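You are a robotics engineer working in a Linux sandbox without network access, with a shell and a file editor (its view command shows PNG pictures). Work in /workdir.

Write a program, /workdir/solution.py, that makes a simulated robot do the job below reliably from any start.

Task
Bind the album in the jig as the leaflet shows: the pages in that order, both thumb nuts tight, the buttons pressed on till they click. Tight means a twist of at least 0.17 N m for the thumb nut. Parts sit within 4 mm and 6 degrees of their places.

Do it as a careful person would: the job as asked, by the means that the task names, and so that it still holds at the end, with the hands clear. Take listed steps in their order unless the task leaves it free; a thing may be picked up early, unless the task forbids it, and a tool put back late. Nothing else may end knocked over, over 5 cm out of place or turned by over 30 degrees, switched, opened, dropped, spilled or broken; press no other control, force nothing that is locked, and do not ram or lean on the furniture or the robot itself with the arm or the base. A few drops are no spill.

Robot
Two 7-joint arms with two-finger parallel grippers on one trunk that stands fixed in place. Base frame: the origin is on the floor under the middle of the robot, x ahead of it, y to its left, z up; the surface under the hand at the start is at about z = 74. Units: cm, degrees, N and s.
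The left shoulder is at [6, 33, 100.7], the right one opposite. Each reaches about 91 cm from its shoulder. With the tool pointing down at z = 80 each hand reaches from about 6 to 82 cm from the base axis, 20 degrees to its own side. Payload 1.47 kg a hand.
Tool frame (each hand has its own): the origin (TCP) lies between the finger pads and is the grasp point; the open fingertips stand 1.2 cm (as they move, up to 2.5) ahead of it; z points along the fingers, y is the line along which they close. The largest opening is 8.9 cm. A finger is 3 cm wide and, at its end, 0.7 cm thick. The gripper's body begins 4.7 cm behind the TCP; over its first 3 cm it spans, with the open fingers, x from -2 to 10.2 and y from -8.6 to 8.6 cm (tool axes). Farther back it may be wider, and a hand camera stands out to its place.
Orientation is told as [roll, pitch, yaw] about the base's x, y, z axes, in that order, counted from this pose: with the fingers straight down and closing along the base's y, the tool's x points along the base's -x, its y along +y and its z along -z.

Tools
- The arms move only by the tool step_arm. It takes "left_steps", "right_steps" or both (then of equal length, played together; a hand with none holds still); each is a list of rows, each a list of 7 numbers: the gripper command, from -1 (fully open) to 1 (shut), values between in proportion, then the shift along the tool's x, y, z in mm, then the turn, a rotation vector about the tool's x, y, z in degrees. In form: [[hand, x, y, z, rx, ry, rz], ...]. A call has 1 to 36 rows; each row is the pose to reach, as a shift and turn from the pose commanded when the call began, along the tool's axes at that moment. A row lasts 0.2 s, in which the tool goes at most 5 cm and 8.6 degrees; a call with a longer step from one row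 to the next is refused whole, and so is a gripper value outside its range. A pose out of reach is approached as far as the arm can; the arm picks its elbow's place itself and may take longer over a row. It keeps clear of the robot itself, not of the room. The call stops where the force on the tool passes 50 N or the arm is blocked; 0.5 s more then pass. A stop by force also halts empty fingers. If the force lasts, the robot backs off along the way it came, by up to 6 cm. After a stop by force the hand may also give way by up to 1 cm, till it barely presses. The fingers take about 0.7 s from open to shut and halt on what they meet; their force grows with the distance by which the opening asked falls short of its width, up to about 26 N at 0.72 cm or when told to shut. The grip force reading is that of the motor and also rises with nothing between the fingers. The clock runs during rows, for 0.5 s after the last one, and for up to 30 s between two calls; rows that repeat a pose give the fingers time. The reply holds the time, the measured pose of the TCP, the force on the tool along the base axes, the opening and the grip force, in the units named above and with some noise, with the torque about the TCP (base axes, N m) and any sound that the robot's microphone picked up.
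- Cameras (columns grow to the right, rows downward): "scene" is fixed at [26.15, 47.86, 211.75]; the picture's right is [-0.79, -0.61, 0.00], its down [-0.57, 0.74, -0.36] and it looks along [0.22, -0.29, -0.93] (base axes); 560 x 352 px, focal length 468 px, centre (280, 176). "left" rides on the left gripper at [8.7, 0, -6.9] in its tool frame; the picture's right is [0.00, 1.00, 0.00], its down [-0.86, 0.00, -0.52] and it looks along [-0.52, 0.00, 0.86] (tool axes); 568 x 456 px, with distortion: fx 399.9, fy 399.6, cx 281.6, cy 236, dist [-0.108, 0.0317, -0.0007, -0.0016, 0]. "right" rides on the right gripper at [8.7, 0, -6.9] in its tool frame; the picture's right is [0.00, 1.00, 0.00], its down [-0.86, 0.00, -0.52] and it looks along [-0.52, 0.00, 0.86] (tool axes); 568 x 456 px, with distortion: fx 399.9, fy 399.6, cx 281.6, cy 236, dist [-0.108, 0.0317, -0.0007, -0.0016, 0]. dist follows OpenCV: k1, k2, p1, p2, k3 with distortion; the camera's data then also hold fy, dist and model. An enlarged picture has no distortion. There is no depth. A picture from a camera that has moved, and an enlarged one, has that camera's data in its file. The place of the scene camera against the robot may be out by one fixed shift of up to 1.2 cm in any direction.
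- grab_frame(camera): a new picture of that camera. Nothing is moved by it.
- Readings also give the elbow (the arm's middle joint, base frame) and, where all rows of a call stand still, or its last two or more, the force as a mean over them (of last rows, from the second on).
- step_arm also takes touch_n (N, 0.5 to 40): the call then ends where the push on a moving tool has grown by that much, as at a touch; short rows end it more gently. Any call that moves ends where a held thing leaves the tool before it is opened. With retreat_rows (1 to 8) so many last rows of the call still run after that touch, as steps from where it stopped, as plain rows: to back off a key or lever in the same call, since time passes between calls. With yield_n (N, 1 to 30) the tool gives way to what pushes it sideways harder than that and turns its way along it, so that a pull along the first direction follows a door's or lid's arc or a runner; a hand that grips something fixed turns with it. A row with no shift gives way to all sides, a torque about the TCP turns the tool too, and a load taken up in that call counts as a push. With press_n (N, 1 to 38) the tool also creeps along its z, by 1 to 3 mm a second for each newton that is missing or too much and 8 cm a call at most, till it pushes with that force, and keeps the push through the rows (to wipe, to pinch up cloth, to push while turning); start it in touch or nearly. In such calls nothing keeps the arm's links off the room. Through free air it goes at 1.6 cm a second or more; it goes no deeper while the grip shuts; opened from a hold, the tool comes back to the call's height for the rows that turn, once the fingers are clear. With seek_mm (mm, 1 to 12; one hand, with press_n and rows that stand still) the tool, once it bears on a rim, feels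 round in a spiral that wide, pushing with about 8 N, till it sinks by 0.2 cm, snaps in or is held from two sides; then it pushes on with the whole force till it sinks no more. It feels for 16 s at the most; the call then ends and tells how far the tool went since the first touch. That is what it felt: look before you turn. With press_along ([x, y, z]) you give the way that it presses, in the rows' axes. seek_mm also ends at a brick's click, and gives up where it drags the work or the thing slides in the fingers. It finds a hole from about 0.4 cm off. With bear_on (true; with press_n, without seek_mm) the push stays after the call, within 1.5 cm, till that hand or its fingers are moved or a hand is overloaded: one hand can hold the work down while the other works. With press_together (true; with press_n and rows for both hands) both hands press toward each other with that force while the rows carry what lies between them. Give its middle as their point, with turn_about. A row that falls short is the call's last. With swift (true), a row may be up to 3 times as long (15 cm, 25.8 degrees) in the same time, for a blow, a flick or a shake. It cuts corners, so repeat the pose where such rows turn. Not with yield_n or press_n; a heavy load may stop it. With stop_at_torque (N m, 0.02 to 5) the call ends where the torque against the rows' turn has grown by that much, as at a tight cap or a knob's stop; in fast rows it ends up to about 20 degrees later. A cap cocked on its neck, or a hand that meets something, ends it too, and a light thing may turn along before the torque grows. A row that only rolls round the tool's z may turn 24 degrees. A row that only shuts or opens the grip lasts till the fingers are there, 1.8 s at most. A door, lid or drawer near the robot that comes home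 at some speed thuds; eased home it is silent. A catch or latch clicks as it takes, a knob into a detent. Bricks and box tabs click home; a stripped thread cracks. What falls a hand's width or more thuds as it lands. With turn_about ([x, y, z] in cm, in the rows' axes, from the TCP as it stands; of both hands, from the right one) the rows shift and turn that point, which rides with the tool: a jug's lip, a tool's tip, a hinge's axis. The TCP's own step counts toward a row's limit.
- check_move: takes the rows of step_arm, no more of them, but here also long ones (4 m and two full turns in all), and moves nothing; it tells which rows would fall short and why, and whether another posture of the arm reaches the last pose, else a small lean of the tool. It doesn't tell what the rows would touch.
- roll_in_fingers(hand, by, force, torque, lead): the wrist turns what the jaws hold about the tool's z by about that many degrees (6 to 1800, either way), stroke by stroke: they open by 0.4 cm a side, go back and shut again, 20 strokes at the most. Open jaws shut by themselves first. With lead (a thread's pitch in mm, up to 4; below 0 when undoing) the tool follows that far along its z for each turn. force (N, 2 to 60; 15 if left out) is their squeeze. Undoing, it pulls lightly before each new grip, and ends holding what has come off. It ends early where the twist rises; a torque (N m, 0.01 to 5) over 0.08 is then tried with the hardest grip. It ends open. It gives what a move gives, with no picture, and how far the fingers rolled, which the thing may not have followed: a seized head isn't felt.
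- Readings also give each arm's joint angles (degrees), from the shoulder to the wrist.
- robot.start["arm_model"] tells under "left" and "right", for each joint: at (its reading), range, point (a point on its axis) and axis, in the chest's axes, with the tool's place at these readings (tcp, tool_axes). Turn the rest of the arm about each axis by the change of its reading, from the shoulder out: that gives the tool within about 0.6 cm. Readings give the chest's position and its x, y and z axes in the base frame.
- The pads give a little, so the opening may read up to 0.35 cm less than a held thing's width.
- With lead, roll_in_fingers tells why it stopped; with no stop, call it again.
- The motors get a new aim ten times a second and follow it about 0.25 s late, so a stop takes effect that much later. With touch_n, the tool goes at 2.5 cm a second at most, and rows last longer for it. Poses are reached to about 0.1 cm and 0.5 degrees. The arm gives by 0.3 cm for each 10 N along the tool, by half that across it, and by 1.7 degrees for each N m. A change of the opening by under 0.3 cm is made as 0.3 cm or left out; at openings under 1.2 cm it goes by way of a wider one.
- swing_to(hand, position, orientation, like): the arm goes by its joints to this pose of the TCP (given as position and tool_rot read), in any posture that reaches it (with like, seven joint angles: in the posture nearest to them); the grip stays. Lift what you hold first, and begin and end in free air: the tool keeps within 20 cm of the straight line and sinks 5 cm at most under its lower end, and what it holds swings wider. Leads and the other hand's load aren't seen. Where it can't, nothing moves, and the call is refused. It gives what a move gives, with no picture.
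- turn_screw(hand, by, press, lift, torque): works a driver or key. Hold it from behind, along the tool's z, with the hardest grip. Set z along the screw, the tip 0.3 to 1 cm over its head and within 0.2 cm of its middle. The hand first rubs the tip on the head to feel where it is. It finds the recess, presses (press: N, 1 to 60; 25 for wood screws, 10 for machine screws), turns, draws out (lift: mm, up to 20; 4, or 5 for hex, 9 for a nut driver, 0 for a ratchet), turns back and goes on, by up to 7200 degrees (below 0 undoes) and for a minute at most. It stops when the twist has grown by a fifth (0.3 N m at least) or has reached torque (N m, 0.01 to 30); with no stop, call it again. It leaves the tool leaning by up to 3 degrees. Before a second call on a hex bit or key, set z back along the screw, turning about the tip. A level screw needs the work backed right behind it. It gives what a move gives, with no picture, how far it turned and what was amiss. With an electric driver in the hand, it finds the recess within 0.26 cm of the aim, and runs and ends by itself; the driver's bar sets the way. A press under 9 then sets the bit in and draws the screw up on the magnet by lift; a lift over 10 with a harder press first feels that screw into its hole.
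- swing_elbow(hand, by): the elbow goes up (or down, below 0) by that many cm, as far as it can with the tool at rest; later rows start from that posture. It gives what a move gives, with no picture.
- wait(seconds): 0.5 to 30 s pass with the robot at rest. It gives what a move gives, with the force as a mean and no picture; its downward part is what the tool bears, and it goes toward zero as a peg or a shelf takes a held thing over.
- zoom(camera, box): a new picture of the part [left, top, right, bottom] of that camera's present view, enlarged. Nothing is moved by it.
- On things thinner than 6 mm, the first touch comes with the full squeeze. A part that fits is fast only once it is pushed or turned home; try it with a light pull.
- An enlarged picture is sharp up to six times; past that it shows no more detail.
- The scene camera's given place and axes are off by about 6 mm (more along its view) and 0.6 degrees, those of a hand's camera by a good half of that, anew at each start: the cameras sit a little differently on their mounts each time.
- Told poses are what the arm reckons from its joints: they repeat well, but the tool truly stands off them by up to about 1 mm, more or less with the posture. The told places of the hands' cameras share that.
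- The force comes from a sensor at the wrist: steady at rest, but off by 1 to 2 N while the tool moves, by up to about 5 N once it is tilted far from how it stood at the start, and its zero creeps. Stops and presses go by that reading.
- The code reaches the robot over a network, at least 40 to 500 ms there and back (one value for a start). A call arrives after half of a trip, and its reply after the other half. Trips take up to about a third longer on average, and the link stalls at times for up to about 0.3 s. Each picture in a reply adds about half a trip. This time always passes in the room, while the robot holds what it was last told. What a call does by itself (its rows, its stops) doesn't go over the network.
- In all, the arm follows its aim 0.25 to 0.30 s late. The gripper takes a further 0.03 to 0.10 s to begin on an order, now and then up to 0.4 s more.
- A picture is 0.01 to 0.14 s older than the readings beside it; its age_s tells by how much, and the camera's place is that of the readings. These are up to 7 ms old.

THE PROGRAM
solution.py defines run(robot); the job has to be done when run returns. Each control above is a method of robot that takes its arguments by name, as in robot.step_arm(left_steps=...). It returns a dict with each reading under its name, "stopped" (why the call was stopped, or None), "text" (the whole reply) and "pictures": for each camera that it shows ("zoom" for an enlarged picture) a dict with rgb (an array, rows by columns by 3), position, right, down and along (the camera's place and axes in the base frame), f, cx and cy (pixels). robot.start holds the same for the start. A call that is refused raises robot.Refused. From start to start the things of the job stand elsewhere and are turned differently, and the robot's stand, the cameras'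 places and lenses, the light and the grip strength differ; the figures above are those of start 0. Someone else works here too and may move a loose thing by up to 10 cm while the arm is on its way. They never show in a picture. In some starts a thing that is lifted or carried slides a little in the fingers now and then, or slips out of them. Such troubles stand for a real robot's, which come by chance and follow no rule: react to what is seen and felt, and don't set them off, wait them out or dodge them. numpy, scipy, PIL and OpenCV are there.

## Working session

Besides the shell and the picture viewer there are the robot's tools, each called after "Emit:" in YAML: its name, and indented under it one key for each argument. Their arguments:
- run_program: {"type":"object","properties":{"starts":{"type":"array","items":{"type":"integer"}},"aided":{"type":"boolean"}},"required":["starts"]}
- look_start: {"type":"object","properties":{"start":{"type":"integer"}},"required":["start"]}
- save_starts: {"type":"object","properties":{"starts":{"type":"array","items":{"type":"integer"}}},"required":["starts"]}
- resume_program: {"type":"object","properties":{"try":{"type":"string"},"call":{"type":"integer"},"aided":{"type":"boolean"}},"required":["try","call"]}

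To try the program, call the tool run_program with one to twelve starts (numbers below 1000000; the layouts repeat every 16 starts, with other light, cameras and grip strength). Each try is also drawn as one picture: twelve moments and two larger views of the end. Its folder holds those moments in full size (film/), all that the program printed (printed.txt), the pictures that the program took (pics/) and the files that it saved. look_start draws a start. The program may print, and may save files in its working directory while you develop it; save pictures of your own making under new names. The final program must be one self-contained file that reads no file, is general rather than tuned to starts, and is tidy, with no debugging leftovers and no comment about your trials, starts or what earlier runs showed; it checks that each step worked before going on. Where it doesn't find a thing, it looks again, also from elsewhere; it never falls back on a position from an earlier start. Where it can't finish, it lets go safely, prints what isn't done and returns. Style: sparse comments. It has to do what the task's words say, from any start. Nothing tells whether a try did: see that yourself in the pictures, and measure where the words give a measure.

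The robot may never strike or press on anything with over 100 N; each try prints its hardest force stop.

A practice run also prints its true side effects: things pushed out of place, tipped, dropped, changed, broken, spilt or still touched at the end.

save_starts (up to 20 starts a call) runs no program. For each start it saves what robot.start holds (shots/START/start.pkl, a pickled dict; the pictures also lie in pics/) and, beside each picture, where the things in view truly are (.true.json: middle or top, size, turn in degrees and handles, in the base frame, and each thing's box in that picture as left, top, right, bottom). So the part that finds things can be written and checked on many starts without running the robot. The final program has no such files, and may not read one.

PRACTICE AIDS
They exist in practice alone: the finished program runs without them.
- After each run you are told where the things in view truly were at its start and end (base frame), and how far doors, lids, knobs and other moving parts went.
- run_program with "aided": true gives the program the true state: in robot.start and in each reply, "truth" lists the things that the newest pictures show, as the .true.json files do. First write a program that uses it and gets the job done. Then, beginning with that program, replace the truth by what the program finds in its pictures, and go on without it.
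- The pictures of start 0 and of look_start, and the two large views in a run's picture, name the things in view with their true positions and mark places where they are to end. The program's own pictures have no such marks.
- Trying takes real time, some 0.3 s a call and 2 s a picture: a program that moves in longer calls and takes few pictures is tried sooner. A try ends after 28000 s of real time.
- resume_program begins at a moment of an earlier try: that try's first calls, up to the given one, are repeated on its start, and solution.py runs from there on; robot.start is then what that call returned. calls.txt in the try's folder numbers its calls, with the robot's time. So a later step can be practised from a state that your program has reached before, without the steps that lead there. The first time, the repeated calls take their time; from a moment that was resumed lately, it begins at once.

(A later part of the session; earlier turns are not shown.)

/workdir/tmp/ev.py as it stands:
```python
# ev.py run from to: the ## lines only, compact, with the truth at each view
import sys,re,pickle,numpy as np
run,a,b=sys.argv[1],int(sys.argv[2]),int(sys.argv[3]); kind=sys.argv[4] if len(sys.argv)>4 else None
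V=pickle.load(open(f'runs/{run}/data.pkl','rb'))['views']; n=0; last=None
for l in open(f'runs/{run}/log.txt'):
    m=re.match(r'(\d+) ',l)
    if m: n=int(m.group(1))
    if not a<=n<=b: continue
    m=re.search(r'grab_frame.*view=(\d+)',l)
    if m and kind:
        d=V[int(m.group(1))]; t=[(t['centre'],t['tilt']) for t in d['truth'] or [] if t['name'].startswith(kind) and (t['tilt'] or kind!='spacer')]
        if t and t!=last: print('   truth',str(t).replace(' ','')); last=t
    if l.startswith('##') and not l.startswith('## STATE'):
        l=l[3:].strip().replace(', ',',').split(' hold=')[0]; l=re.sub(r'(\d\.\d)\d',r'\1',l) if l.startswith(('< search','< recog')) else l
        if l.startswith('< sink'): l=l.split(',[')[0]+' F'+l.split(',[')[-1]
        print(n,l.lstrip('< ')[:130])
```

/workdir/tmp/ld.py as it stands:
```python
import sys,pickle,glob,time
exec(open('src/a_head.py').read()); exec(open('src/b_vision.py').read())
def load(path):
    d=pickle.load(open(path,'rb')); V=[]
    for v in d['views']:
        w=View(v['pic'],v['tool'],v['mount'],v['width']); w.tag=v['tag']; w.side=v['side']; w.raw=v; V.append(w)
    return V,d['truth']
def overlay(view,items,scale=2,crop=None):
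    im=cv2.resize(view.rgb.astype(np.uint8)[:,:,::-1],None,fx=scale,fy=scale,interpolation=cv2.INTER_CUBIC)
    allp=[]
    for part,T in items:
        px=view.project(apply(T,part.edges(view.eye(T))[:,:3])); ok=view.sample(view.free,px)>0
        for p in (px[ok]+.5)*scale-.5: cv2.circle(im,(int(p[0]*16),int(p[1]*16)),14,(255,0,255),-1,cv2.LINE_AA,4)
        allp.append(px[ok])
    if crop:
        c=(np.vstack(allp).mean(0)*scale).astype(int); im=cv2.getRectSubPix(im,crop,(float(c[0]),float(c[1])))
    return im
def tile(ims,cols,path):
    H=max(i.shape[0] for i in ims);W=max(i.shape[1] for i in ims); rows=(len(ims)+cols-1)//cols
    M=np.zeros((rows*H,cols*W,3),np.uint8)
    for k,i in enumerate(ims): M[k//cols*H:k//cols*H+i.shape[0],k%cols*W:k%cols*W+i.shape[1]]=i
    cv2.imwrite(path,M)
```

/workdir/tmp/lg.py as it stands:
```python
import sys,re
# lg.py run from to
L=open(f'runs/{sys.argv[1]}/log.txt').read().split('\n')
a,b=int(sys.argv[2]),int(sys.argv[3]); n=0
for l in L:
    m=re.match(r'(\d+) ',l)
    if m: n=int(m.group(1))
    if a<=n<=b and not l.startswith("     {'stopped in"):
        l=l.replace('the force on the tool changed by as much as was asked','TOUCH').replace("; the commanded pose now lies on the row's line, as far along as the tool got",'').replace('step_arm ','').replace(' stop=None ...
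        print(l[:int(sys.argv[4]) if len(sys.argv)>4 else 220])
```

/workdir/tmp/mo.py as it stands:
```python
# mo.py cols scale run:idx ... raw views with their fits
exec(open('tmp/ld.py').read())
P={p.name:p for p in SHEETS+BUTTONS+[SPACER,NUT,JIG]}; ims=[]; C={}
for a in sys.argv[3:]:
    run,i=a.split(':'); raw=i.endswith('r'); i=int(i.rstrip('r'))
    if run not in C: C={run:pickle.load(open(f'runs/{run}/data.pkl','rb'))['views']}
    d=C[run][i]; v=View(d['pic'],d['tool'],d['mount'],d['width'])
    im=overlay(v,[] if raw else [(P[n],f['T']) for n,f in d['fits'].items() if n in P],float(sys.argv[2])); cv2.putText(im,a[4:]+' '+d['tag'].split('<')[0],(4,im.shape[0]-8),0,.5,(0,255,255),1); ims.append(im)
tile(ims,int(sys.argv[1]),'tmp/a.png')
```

View /workdir/tmp/a.png

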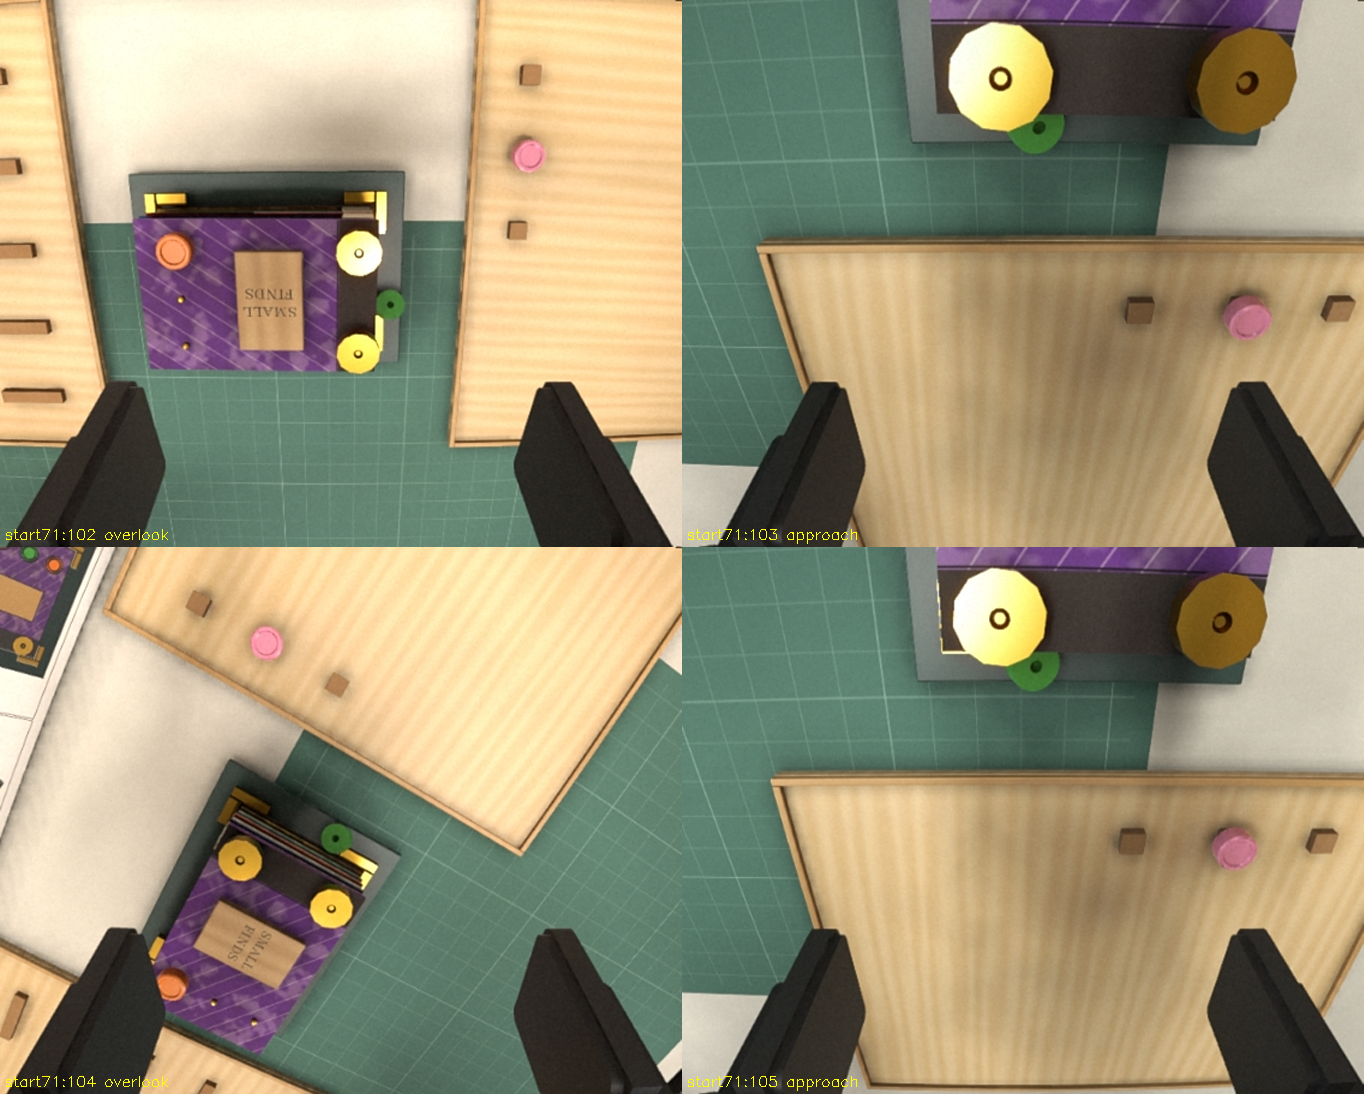

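```bash
cd /workdir && python3 tmp/ev.py 031_start74 300 640 thumb | cut -c1-170 | head -130
```

```text
   truth [([53.3,-6.4,75.2],146),([48.0,-9.1,74.9],26)]
300 recognise (v70,thumb,<53.3 -5.9 74.5 y5.0 t32.2>,0.8)
302 recognise (v71,thumb,<53.3 -6.0 74.5 y4.1 t32.2>,0.9)
303 sink (0.17,to,0.00 F-0.3,0.1,0.5])
304 take (l,False,2.36,[0.37,0.0,-0.57,-4.4,-31.68,-0.21])
305 !! Amiss  in fit_part:1383 (fit_part)
305 > put_down thumb
306 !! Slipped  in play:693 (put_down)
   truth [([49.0,-7.4,75.3],135),([47.9,-9.1,74.9],26)]
313 search (thumb,<46.9 -3.1 82.8 y119.6 t31.9>,(thumb,<49.2 -6.9 74.5 y-0.3 t15.2>))
318 recognise (v73,thumb,None,(0.5,<48.9 -7.5 74.7 y2.7 t23.4>))
318 !! Amiss  in approach:1106 (take)
325 search (thumb,<49.2 -6.9 74.5 y-0.3 t15.2>,(thumb/Upturned,<49.1 -6.9 75.3 y0.0 t4.3>))
330 recognise (v75,thumb,None,(0.4,<49.0 -7.7 75.2 y-0.8 t23.8>))
330 !! Amiss  in approach:1106 (take)
339 search (thumb,<49.1 -6.9 75.3 y0.0 t4.3>,(thumb/OnEdge,<58.0 9.8 74.0 y-3.1 t0.0>))
342 recognise (v78,thumb,None,(0.1,<58.5 10.1 74.3 y-5.9 t13.8>))
342 !! Amiss  in approach:1106 (take)
349 search (thumb,<58.0 9.8 74.0 y-3.1 t0.0>,(thumb/OnEdge,<57.6 10.9 76.1 y90.6 t13.5>))
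351 recognise (v80,thumb/OnEdge,<55.3 19.7 76.1 y-179.6 t6.5>,0.7)
353 recognise (v81,thumb/OnEdge,<61.1 21.4 75.7 y0.2 t11.5>,0.7)
355 recognise (v82,thumb/OnEdge,<67.0 21.6 75.9 y0.2 t14.7>,0.7)
357 recognise (v83,thumb/OnEdge,<72.9 21.6 76.0 y-179.9 t17.6>,0.7)
357 !! Amiss  in take:1122 (take)
365 search (thumb,<72.9 21.6 76.0 y-179.9 t17.6>,(thumb,<48.1 -9.7 74.0 y4.3 t25.2>))
368 recognise (v87,thumb,<47.9 -9.4 74.3 y-3.9 t24.1>,0.7)
370 recognise (v88,thumb,<47.8 -9.4 74.3 y-3.7 t26.6>,0.7)
371 sink (-0.08,to,0.00 F-0.2,0.0,0.4])
372 take (l,False,2.45,[-0.3,0.0,-0.3,-0.89,26.74,0.05])
373 !! Amiss  in fit_part:1383 (fit_part)
373 > put_down thumb
375 sink (-0.20,to,-0.60 F-0.5,-0.1,-0.1])
377 put_down <32.22 3.34 74.00 y180.0 t0.0>
   truth [([48.2,-7.8,74.6],180),([32.4,3.4,74.6],0)]
379 recognise (v89,thumb,<32.3 3.4 74.0 y180.0 t0.0>,0.9)
381 recognise (v90,thumb,<32.3 3.3 74.0 y180.0 t0.0>,0.9)
382 sink (-0.03,to,0.00 F-0.5,-0.2,-0.1])
383 take (l,True,2.48,[0.01,0.0,0.03,0.3,-0.0,0.3])
   truth [([48.2,-7.8,74.6],180),([51.6,0.1,83.4],1)]
386 fit v91 thumb q=0.86 d=[-0.03,0.02,0.04,0.0,-0.0,-0.0]
386 look_at_load [-0.02,0.02,0.07,0.3,-0.0,0.3]
386 fit v91 posts q=0.90 d=[0.01,-0.02,-0.0,-0.0,0.0,0.0]
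386 find_album [0.02,0.01,-0.0,-0.0,-0.0,0.0]
388 sink (0.62,to,0.20 F-0.3,0.0,0.6])
389 roll (False,<55.72 -2.59 83.45 y-31.7 t0.9>)
391 sink (0.20,to,0.20 F0.0,-0.1,0.2])
392 roll (False,<55.83 -2.61 82.97 y-32.1 t0.4>)
394 sink (0.19,to,0.20 F-0.4,0.3,0.0])
395 roll (True,<55.78 -2.67 83.18 y145.0 t0.3>)
   truth [([48.2,-7.8,74.6],180),([55.7,-2.6,80.7],0)]
398 fit v92 thumb q=0.91 d=[0.09,0.13,0.02,0.0,-0.0,-0.0]
398 check [-0.15,-0.07,0.02,0.0,0.0,-0.0]
398 > install (12,thumb)
419 search (thumb,None,(thumb/OnEdge,<72.6 21.4 74.0 y0.3 t0.0>))
421 recognise (v98,thumb,None,(0.1,<73.5 21.1 74.2 y-0.7 t30.5>))
421 !! Amiss  in approach:1106 (take)
423 search (thumb,<72.6 21.4 74.0 y0.3 t0.0>,(thumb/OnEdge,<82.5 19.4 74.6 y178.7 t0.0>))
425 recognise (v100,thumb,None,(0.0,<81.7 18.5 74.5 y177.2 t24.5>))
425 !! Amiss  in approach:1106 (take)
451 search (thumb,<82.5 19.4 74.6 y178.7 t0.0>,(thumb/OnEdge,<72.6 24.0 74.0 y-179.6 t0.0>))
453 recognise (v109,thumb,None,(0.2,<72.1 24.0 74.6 y-179.6 t0.0>))
453 !! Amiss  in approach:1106 (take)
459 search (thumb,<72.6 24.0 74.0 y-179.6 t0.0>,(thumb/OnEdge,<82.5 18.7 74.0 y179.9 t0.0>))
461 recognise (v113,thumb,None,(0.2,<82.9 18.1 74.0 y179.9 t0.0>))
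461 !! Amiss  in approach:1106 (take)
487 search (thumb,<82.5 18.7 74.0 y179.9 t0.0>,(thumb/OnEdge,<72.6 24.0 74.0 y-179.7 t0.0>))
489 recognise (v122,thumb,None,(0.2,<71.9 24.5 74.2 y-179.4 t24.2>))
489 !! Amiss  in approach:1106 (take)
515 search (thumb,<72.6 24.0 74.0 y-179.7 t0.0>,(thumb/OnEdge,<72.6 21.4 74.0 y-0.5 t0.0>))
517 recognise (v131,thumb,None,(0.1,<71.9 22.0 74.0 y-0.5 t0.0>))
517 !! Amiss  in approach:1106 (take)
548 search (thumb,<72.6 21.4 74.0 y-0.5 t0.0>,(thumb/Upturned,<47.9 -7.7 74.0 y0.0 t0.0>))
554 recognise (v141,thumb/Upturned,<48.1 -7.8 74.0 y-0.0 t0.0>,0.9)
556 recognise (v142,thumb/Upturned,<48.1 -7.8 74.0 y-0.0 t0.0>,0.8)
557 sink (-0.08,to,0.00 F-0.2,0.1,0.4])
558 take (l,True,2.39,[-0.03,0.0,0.05,0.0,0.2,0.1])
559 > turn_up thumb/Upturned
559 > put_down thumb/Upturned
561 sink (-0.00,to,-0.60 F-0.1,0.1,0.7])
563 put_down <31.95 3.32 74.00 y90.0 t0.0>
565 sink (0.40,to,0.00 F-0.1,0.7,4.0])
568 sink (1.24,to,0.45 F-0.1,-0.3,0.6])
572 sink (0.36,to,0.00 F-0.1,0.4,3.1])
575 sink (1.05,to,0.45 F-0.2,0.1,0.6])
577 !! Amiss  in fit_part:1381 (fit_part)
   truth [([32.0,3.6,74.6],0),([55.7,-2.6,80.7],0)]
579 search (thumb,<31.9 3.3 74.0 y90.0 t0.0>,(thumb,<31.9 3.5 74.0 y0.0 t0.0>))
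581 recognise (v144,thumb,<31.9 3.6 74.0 y-0.0 t0.0>,0.9)
583 recognise (v145,thumb,<31.9 3.6 74.0 y-0.0 t0.0>,0.9)
584 sink (0.01,to,0.00 F-0.1,-0.2,0.5])
585 take (l,True,2.48,[0.02,0.0,-0.02,0.1,-0.0,0.1])
   truth [([45.6,0.1,83.3],1),([55.7,-2.6,80.7],0)]
588 fit v146 thumb q=0.87 d=[0.0,0.03,0.04,-0.0,-0.0,-0.0]
588 look_at_load [0.02,0.03,0.02,0.1,-0.0,0.1]
588 fit v146 posts q=0.93 d=[0.02,0.11,-0.01,-0.0,-0.0,-0.0]
588 find_album [-0.11,0.02,-0.01,0.0,-0.0,-0.0]
588 DROP in hover
590 !! Slipped  in play:693 (fit_part)
   truth [([48.4,-1.9,81.0],42),([55.7,-2.6,80.7],0)]
597 search (thumb,<49.7 -2.5 81.9 y149.0 t0.1>,(thumb/OnEdge,<48.4 -2.0 80.1 y143.7 t9.1>))
599 recognise (v148,thumb,None,(0.6,<46.5 -0.9 74.6 y143.7 t0.0>))
599 !! Amiss  in approach:1106 (take)
601 search (thumb,<48.4 -2.0 80.1 y143.7 t9.1>,(thumb,<47.2 -3.9 75.2 y-1.6 t32.3>))
606 recognise (v150,thumb,None,(0.1,<47.0 -2.9 74.3 y-2.5 t27.2>))
606 !! Amiss  in approach:1106 (take)
613 search (thumb,<47.2 -3.9 75.2 y-1.6 t32.3>,(thumb/OnEdge,<58.0 9.2 74.0 y-2.7 t0.0>))
616 recognise (v152,thumb,None,(0.1,<58.9 8.8 74.8 y-3.3 t20.1>))
616 !! Amiss  in approach:1106 (take)
623 search (thumb,<58.0 9.2 74.0 y-2.7 t0.0>,(thumb/OnEdge,<61.0 21.0 74.6 y-1.8 t0.0>))
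626 recognise (v154,thumb/OnEdge,<66.8 23.5 75.6 y0.2 t7.9>,0.7)
628 recognise (v155,thumb,None,(0.1,<66.1 23.8 74.5 y-1.2 t32.1>))
628 !! Amiss  in approach:1106 (take)
634 search (thumb,<66.8 23.5 75.6 y0.2 t7.9>,(thumb/OnEdge,<82.8 24.1 74.6 y90.7 t0.0>))
637 recognise (v159,thumb/OnEdge,<87.4 22.9 74.6 y178.3 t0.0>,0.6)
637 !! Stuck the thumb nut is out of reach in plan_grasp:1083 (take)
637 Stopped: the thumb nut is out of reach. Not fitted: thumb nut,orange button,green button,pink button.
```

```bash
cd /workdir && python3 tmp/ev.py 031_start89 405 520 thumb | cut -c1-170 | head -70; python3 tmp/ev.py 031_start81 265 300 thumb | cut -c1-170 | head -30
```

```text
   truth [([48.2,-9.2,75.2],0),([52.1,-13.1,75.2],0)]
406 fit v98 purple q=0.87 d=[0.08,0.07,-0.17,0.15,1.17,0.04]
406 check [0.07,0.08,-0.17,0.03,1.18,0.04]
406 > install (11,thumb)
406 search (thumb,None,(thumb,<51.9 -12.7 74.6 y-0.0 t0.0>))
411 recognise (v99,thumb,<52.0 -13.0 74.6 y-0.0 t0.0>,0.9)
414 recognise (v100,thumb,<52.0 -13.0 74.6 y-0.0 t0.0>,0.8)
415 sink (0.06,to,0.00 F0.1,-0.5,0.9])
416 take (r,True,2.48,[0.06,0.0,-0.1,0.0,-0.1,-0.3])
   truth [([48.2,-9.2,75.2],0),([53.3,-0.2,83.4],1)]
419 fit v101 thumb q=0.85 d=[0.04,-0.03,0.02,0.0,-0.0,-0.0]
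419 look_at_load [0.09,-0.03,-0.08,0.0,-0.1,-0.3]
419 fit v101 posts q=0.94 d=[0.06,-0.11,-0.01,0.0,-0.0,0.0]
419 find_album [0.07,-0.11,-0.01,0.0,-0.0,0.0]
419 DROP in hover
421 !! Slipped  in play:693 (fit_part)
   truth [([48.2,-9.2,75.2],0),([52.5,-3.8,74.6],180)]
428 search (thumb,<56.5 2.1 82.6 y-144.5 t0.1>,(thumb,<52.5 -3.7 74.0 y0.0 t0.0>))
432 recognise (v103,thumb,<52.4 -3.8 74.0 y0.0 t0.0>,0.9)
434 recognise (v104,thumb/Upturned,<52.4 -3.8 74.0 y-0.0 t0.0>,0.8)
436 recognise (v105,thumb/Upturned,<52.4 -3.8 74.0 y-0.0 t0.0>,0.9)
438 recognise (v106,thumb/Upturned,<52.4 -3.7 74.0 y-0.0 t0.0>,0.8)
439 sink (0.65,to,0.00 F-0.8,1.3,1.3])
440 !! Amiss  in take:1149 (take)
447 search (thumb,<52.4 -3.7 74.0 y-0.0 t0.0>,(thumb,<52.5 -3.8 74.0 y-0.0 t0.0>))
449 recognise (v108,thumb,<52.5 -3.7 74.0 y-0.0 t0.0>,0.9)
451 recognise (v109,thumb/Upturned,<52.4 -3.7 74.0 y-0.0 t0.0>,0.8)
453 recognise (v110,thumb/Upturned,<52.5 -3.7 74.6 y0.0 t0.0>,0.9)
455 recognise (v111,thumb/Upturned,<52.4 -3.7 74.0 y-0.0 t0.0>,0.8)
456 sink (0.67,to,0.00 F0.2,-0.4,1.2])
457 !! Amiss  in take:1149 (take)
   truth [([48.3,-9.2,75.2],0),([52.5,-3.8,74.6],180)]
459 search (thumb,<52.4 -3.7 74.0 y-0.0 t0.0>,(thumb/Upturned,<52.4 -3.7 74.0 y-0.0 t0.0>))
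461 recognise (v113,thumb/Upturned,<52.4 -3.8 74.0 y-0.0 t0.0>,0.9)
463 recognise (v114,thumb/Upturned,<52.4 -3.7 74.0 y-0.0 t0.0>,0.8)
464 sink (0.68,to,0.00 F0.4,-0.6,1.4])
465 !! Amiss  in take:1149 (take)
467 search (thumb,<52.4 -3.7 74.0 y-0.0 t0.0>,(thumb/Upturned,<52.6 -3.7 74.6 y-0.0 t0.0>))
469 recognise (v116,thumb/Upturned,<52.4 -3.7 74.0 y-0.0 t0.0>,0.9)
471 recognise (v117,thumb/Upturned,<52.4 -3.7 74.0 y-0.0 t0.0>,0.8)
472 sink (0.66,to,0.00 F0.1,-0.5,0.9])
473 !! Amiss  in take:1149 (take)
475 search (thumb,<52.4 -3.7 74.0 y-0.0 t0.0>,(thumb,<52.5 -3.8 74.0 y-0.0 t0.0>))
477 recognise (v119,thumb,<52.5 -3.7 74.0 y-0.0 t0.0>,0.9)
479 recognise (v120,thumb/Upturned,<52.4 -3.8 74.0 y-0.0 t0.0>,0.8)
481 recognise (v121,thumb/Upturned,<52.4 -3.7 74.0 y-0.0 t0.0>,0.9)
483 recognise (v122,thumb/Upturned,<52.4 -3.7 74.0 y-0.0 t0.0>,0.8)
484 sink (0.66,to,0.00 F-0.1,-1.1,1.1])
485 !! Amiss  in take:1149 (take)
   truth [([48.4,-9.1,75.2],0),([52.5,-3.8,74.6],180)]
487 search (thumb,<52.4 -3.7 74.0 y-0.0 t0.0>,(thumb/Upturned,<52.4 -3.7 74.0 y-0.0 t0.0>))
489 recognise (v124,thumb/Upturned,<52.4 -3.8 74.0 y-0.0 t0.0>,0.9)
491 recognise (v125,thumb/Upturned,<52.4 -3.8 74.0 y-0.0 t0.0>,0.8)
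492 sink (0.66,to,0.00 F-0.2,-0.6,1.1])
493 !! Amiss  in take:1149 (take)
495 search (thumb,<52.4 -3.8 74.0 y-0.0 t0.0>,(thumb/Upturned,<52.4 -3.7 74.0 y-0.0 t0.0>))
497 recognise (v127,thumb/Upturned,<52.4 -3.8 74.0 y-0.0 t0.0>,0.9)
499 recognise (v128,thumb/Upturned,<52.4 -3.7 74.0 y-0.0 t0.0>,0.8)
500 sink (0.69,to,0.00 F0.0,-0.5,1.4])
501 !! Amiss  in take:1149 (take)
503 search (thumb,<52.4 -3.7 74.0 y-0.0 t0.0>,(thumb/Upturned,<52.4 -3.7 74.0 y-0.0 t0.0>))
505 recognise (v130,thumb/Upturned,<52.5 -3.7 74.6 y0.0 t0.0>,0.9)
507 recognise (v131,thumb/Upturned,<52.4 -3.8 74.0 y-0.0 t0.0>,0.8)
508 sink (0.66,to,0.00 F-0.1,-0.6,0.9])
509 !! Amiss  in take:1149 (take)
   truth [([48.5,-9.1,75.2],0),([52.5,-3.8,74.6],180)]
511 search (thumb,<52.4 -3.8 74.0 y-0.0 t0.0>,(thumb/Upturned,<52.4 -3.7 74.0 y-0.0 t0.0>))
513 recognise (v133,thumb/Upturned,<52.4 -3.8 74.0 y-0.0 t0.0>,0.9)
515 recognise (v134,thumb/Upturned,<52.4 -3.8 74.0 y-0.0 t0.0>,0.8)
516 sink (0.68,to,0.00 F-0.5,-0.4,1.3])
   truth [([56.3,-17.5,75.2],0),([61.3,-16.8,75.2],0)]
266 fit v62 purple q=0.91 d=[0.03,-0.02,-0.0,0.08,0.09,0.27]
266 look_at_load [0.01,-0.02,0.02,-0.02,0.09,-0.05]
266 fit v62 posts q=0.89 d=[-0.01,-0.03,0.03,-0.0,0.0,0.5]
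266 find_album [-0.02,-0.03,0.03,-0.0,0.0,0.5]
268 sink (0.64,to,0.60 F0.4,-0.6,-0.6])
269 fit v63 purple q=0.93 d=[-0.0,0.0,-0.0,-0.02,0.08,0.02]
269 look_at_load [0.01,-0.02,0.02,-0.04,0.17,-0.02]
269 fit v63 posts q=0.79 d=[-0.03,-0.06,0.03,-0.0,0.0,0.48]
269 find_album [-0.03,-0.06,0.03,-0.0,0.0,0.48]
270 sink (-0.10,to,-0.20 F-0.2,-0.4,0.4])
273 fit v64 purple q=0.90 d=[0.07,0.07,-0.18,0.03,1.02,-0.17]
273 check [0.08,0.06,-0.18,0.12,1.02,-0.17]
273 > install (11,thumb)
273 search (thumb,None,(thumb,<61.2 -16.1 74.2 y2.4 t15.2>))
278 recognise (v65,thumb,None,(0.8,<61.2 -16.7 74.5 y2.4 t0.0>))
278 !! Amiss  in approach:1106 (take)
280 search (thumb,<61.2 -16.1 74.2 y2.4 t15.2>,(thumb,<61.2 -16.6 74.5 y-0.0 t0.0>))
282 recognise (v67,thumb,<61.2 -16.7 74.5 y-0.0 t0.0>,0.9)
284 recognise (v68,thumb,<61.2 -16.6 74.5 y-0.0 t0.0>,0.9)
285 sink (0.02,to,0.00 F-0.1,-0.8,-0.2])
286 take (r,True,2.49,[0.04,0.0,-0.0,0.1,0.0,-0.1])
287 DROP in carry
289 !! Slipped  in play:693 (fit_part)
   truth [([56.3,-17.5,75.2],0),([53.2,-8.7,74.6],180)]
291 search (thumb,<47.8 -3.8 82.6 y-154.6 t0.0>,(thumb,<53.0 -8.6 73.9 y-0.0 t0.0>))
293 recognise (v70,thumb,<53.1 -8.6 73.9 y0.0 t0.0>,0.9)
295 recognise (v71,thumb/Upturned,<53.1 -8.6 73.9 y-0.0 t0.0>,0.9)
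297 recognise (v72,thumb/Upturned,<53.0 -8.6 73.9 y-0.0 t0.0>,0.9)
299 recognise (v73,thumb/Upturned,<53.0 -8.6 73.9 y-0.0 t0.0>,0.9)
```

```bash
cd /workdir && python3 tmp/mo.py 3 0.8 031_start89:102 031_start89:106 031_start89:111 031_start89:114 031_start89:117 031_start89:122 031_start74:72 031_start74:73 031_start74:75 && cp tmp/a.png tmp/a1.png; python3 tmp/lg.py 031_start89 436 474 200 | grep -v "^ *{" | grep "touch_n': 3" | cut -c1-200
```

```text
439 t=857 l {'touch_n': 3.0} n=13 [52.44,-3.83,77.45] [0.4,-0.1,135.3] w=3.44 F=[-0.8,1.3,1.3] M=[-0.15,-0.09,0.01] J=[37,37,2,97,-1,45,-6] stop=row 11 (left hand): TOUCH
456 t=914 r {'touch_n': 3.0} n=17 [52.46,-3.76,77.47] [-0.1,0.1,-150.2] w=2.92 F=[0.2,-0.4,1.2] M=[0.03,0.03,0.01] J=[22,31,10,110,-8,40,8] stop=row 15 (right hand): TOUCH
464 t=947 r {'touch_n': 3.0} n=8 [52.48,-3.8,77.48] [-0.1,0.0,-149.8] w=2.96 F=[0.4,-0.6,1.4] M=[0.06,0.04,0.01] J=[21,31,12,110,-9,41,8] stop=row 7 (right hand): TOUCH
472 t=979 r {'touch_n': 3.0} n=12 [52.49,-3.8,77.46] [0.1,-0.1,-150.3] w=2.92 F=[0.1,-0.5,0.9] M=[0.07,0.01,0.01] J=[23,31,10,109,-8,41,8] stop=row 11 (right hand): TOUCH
```

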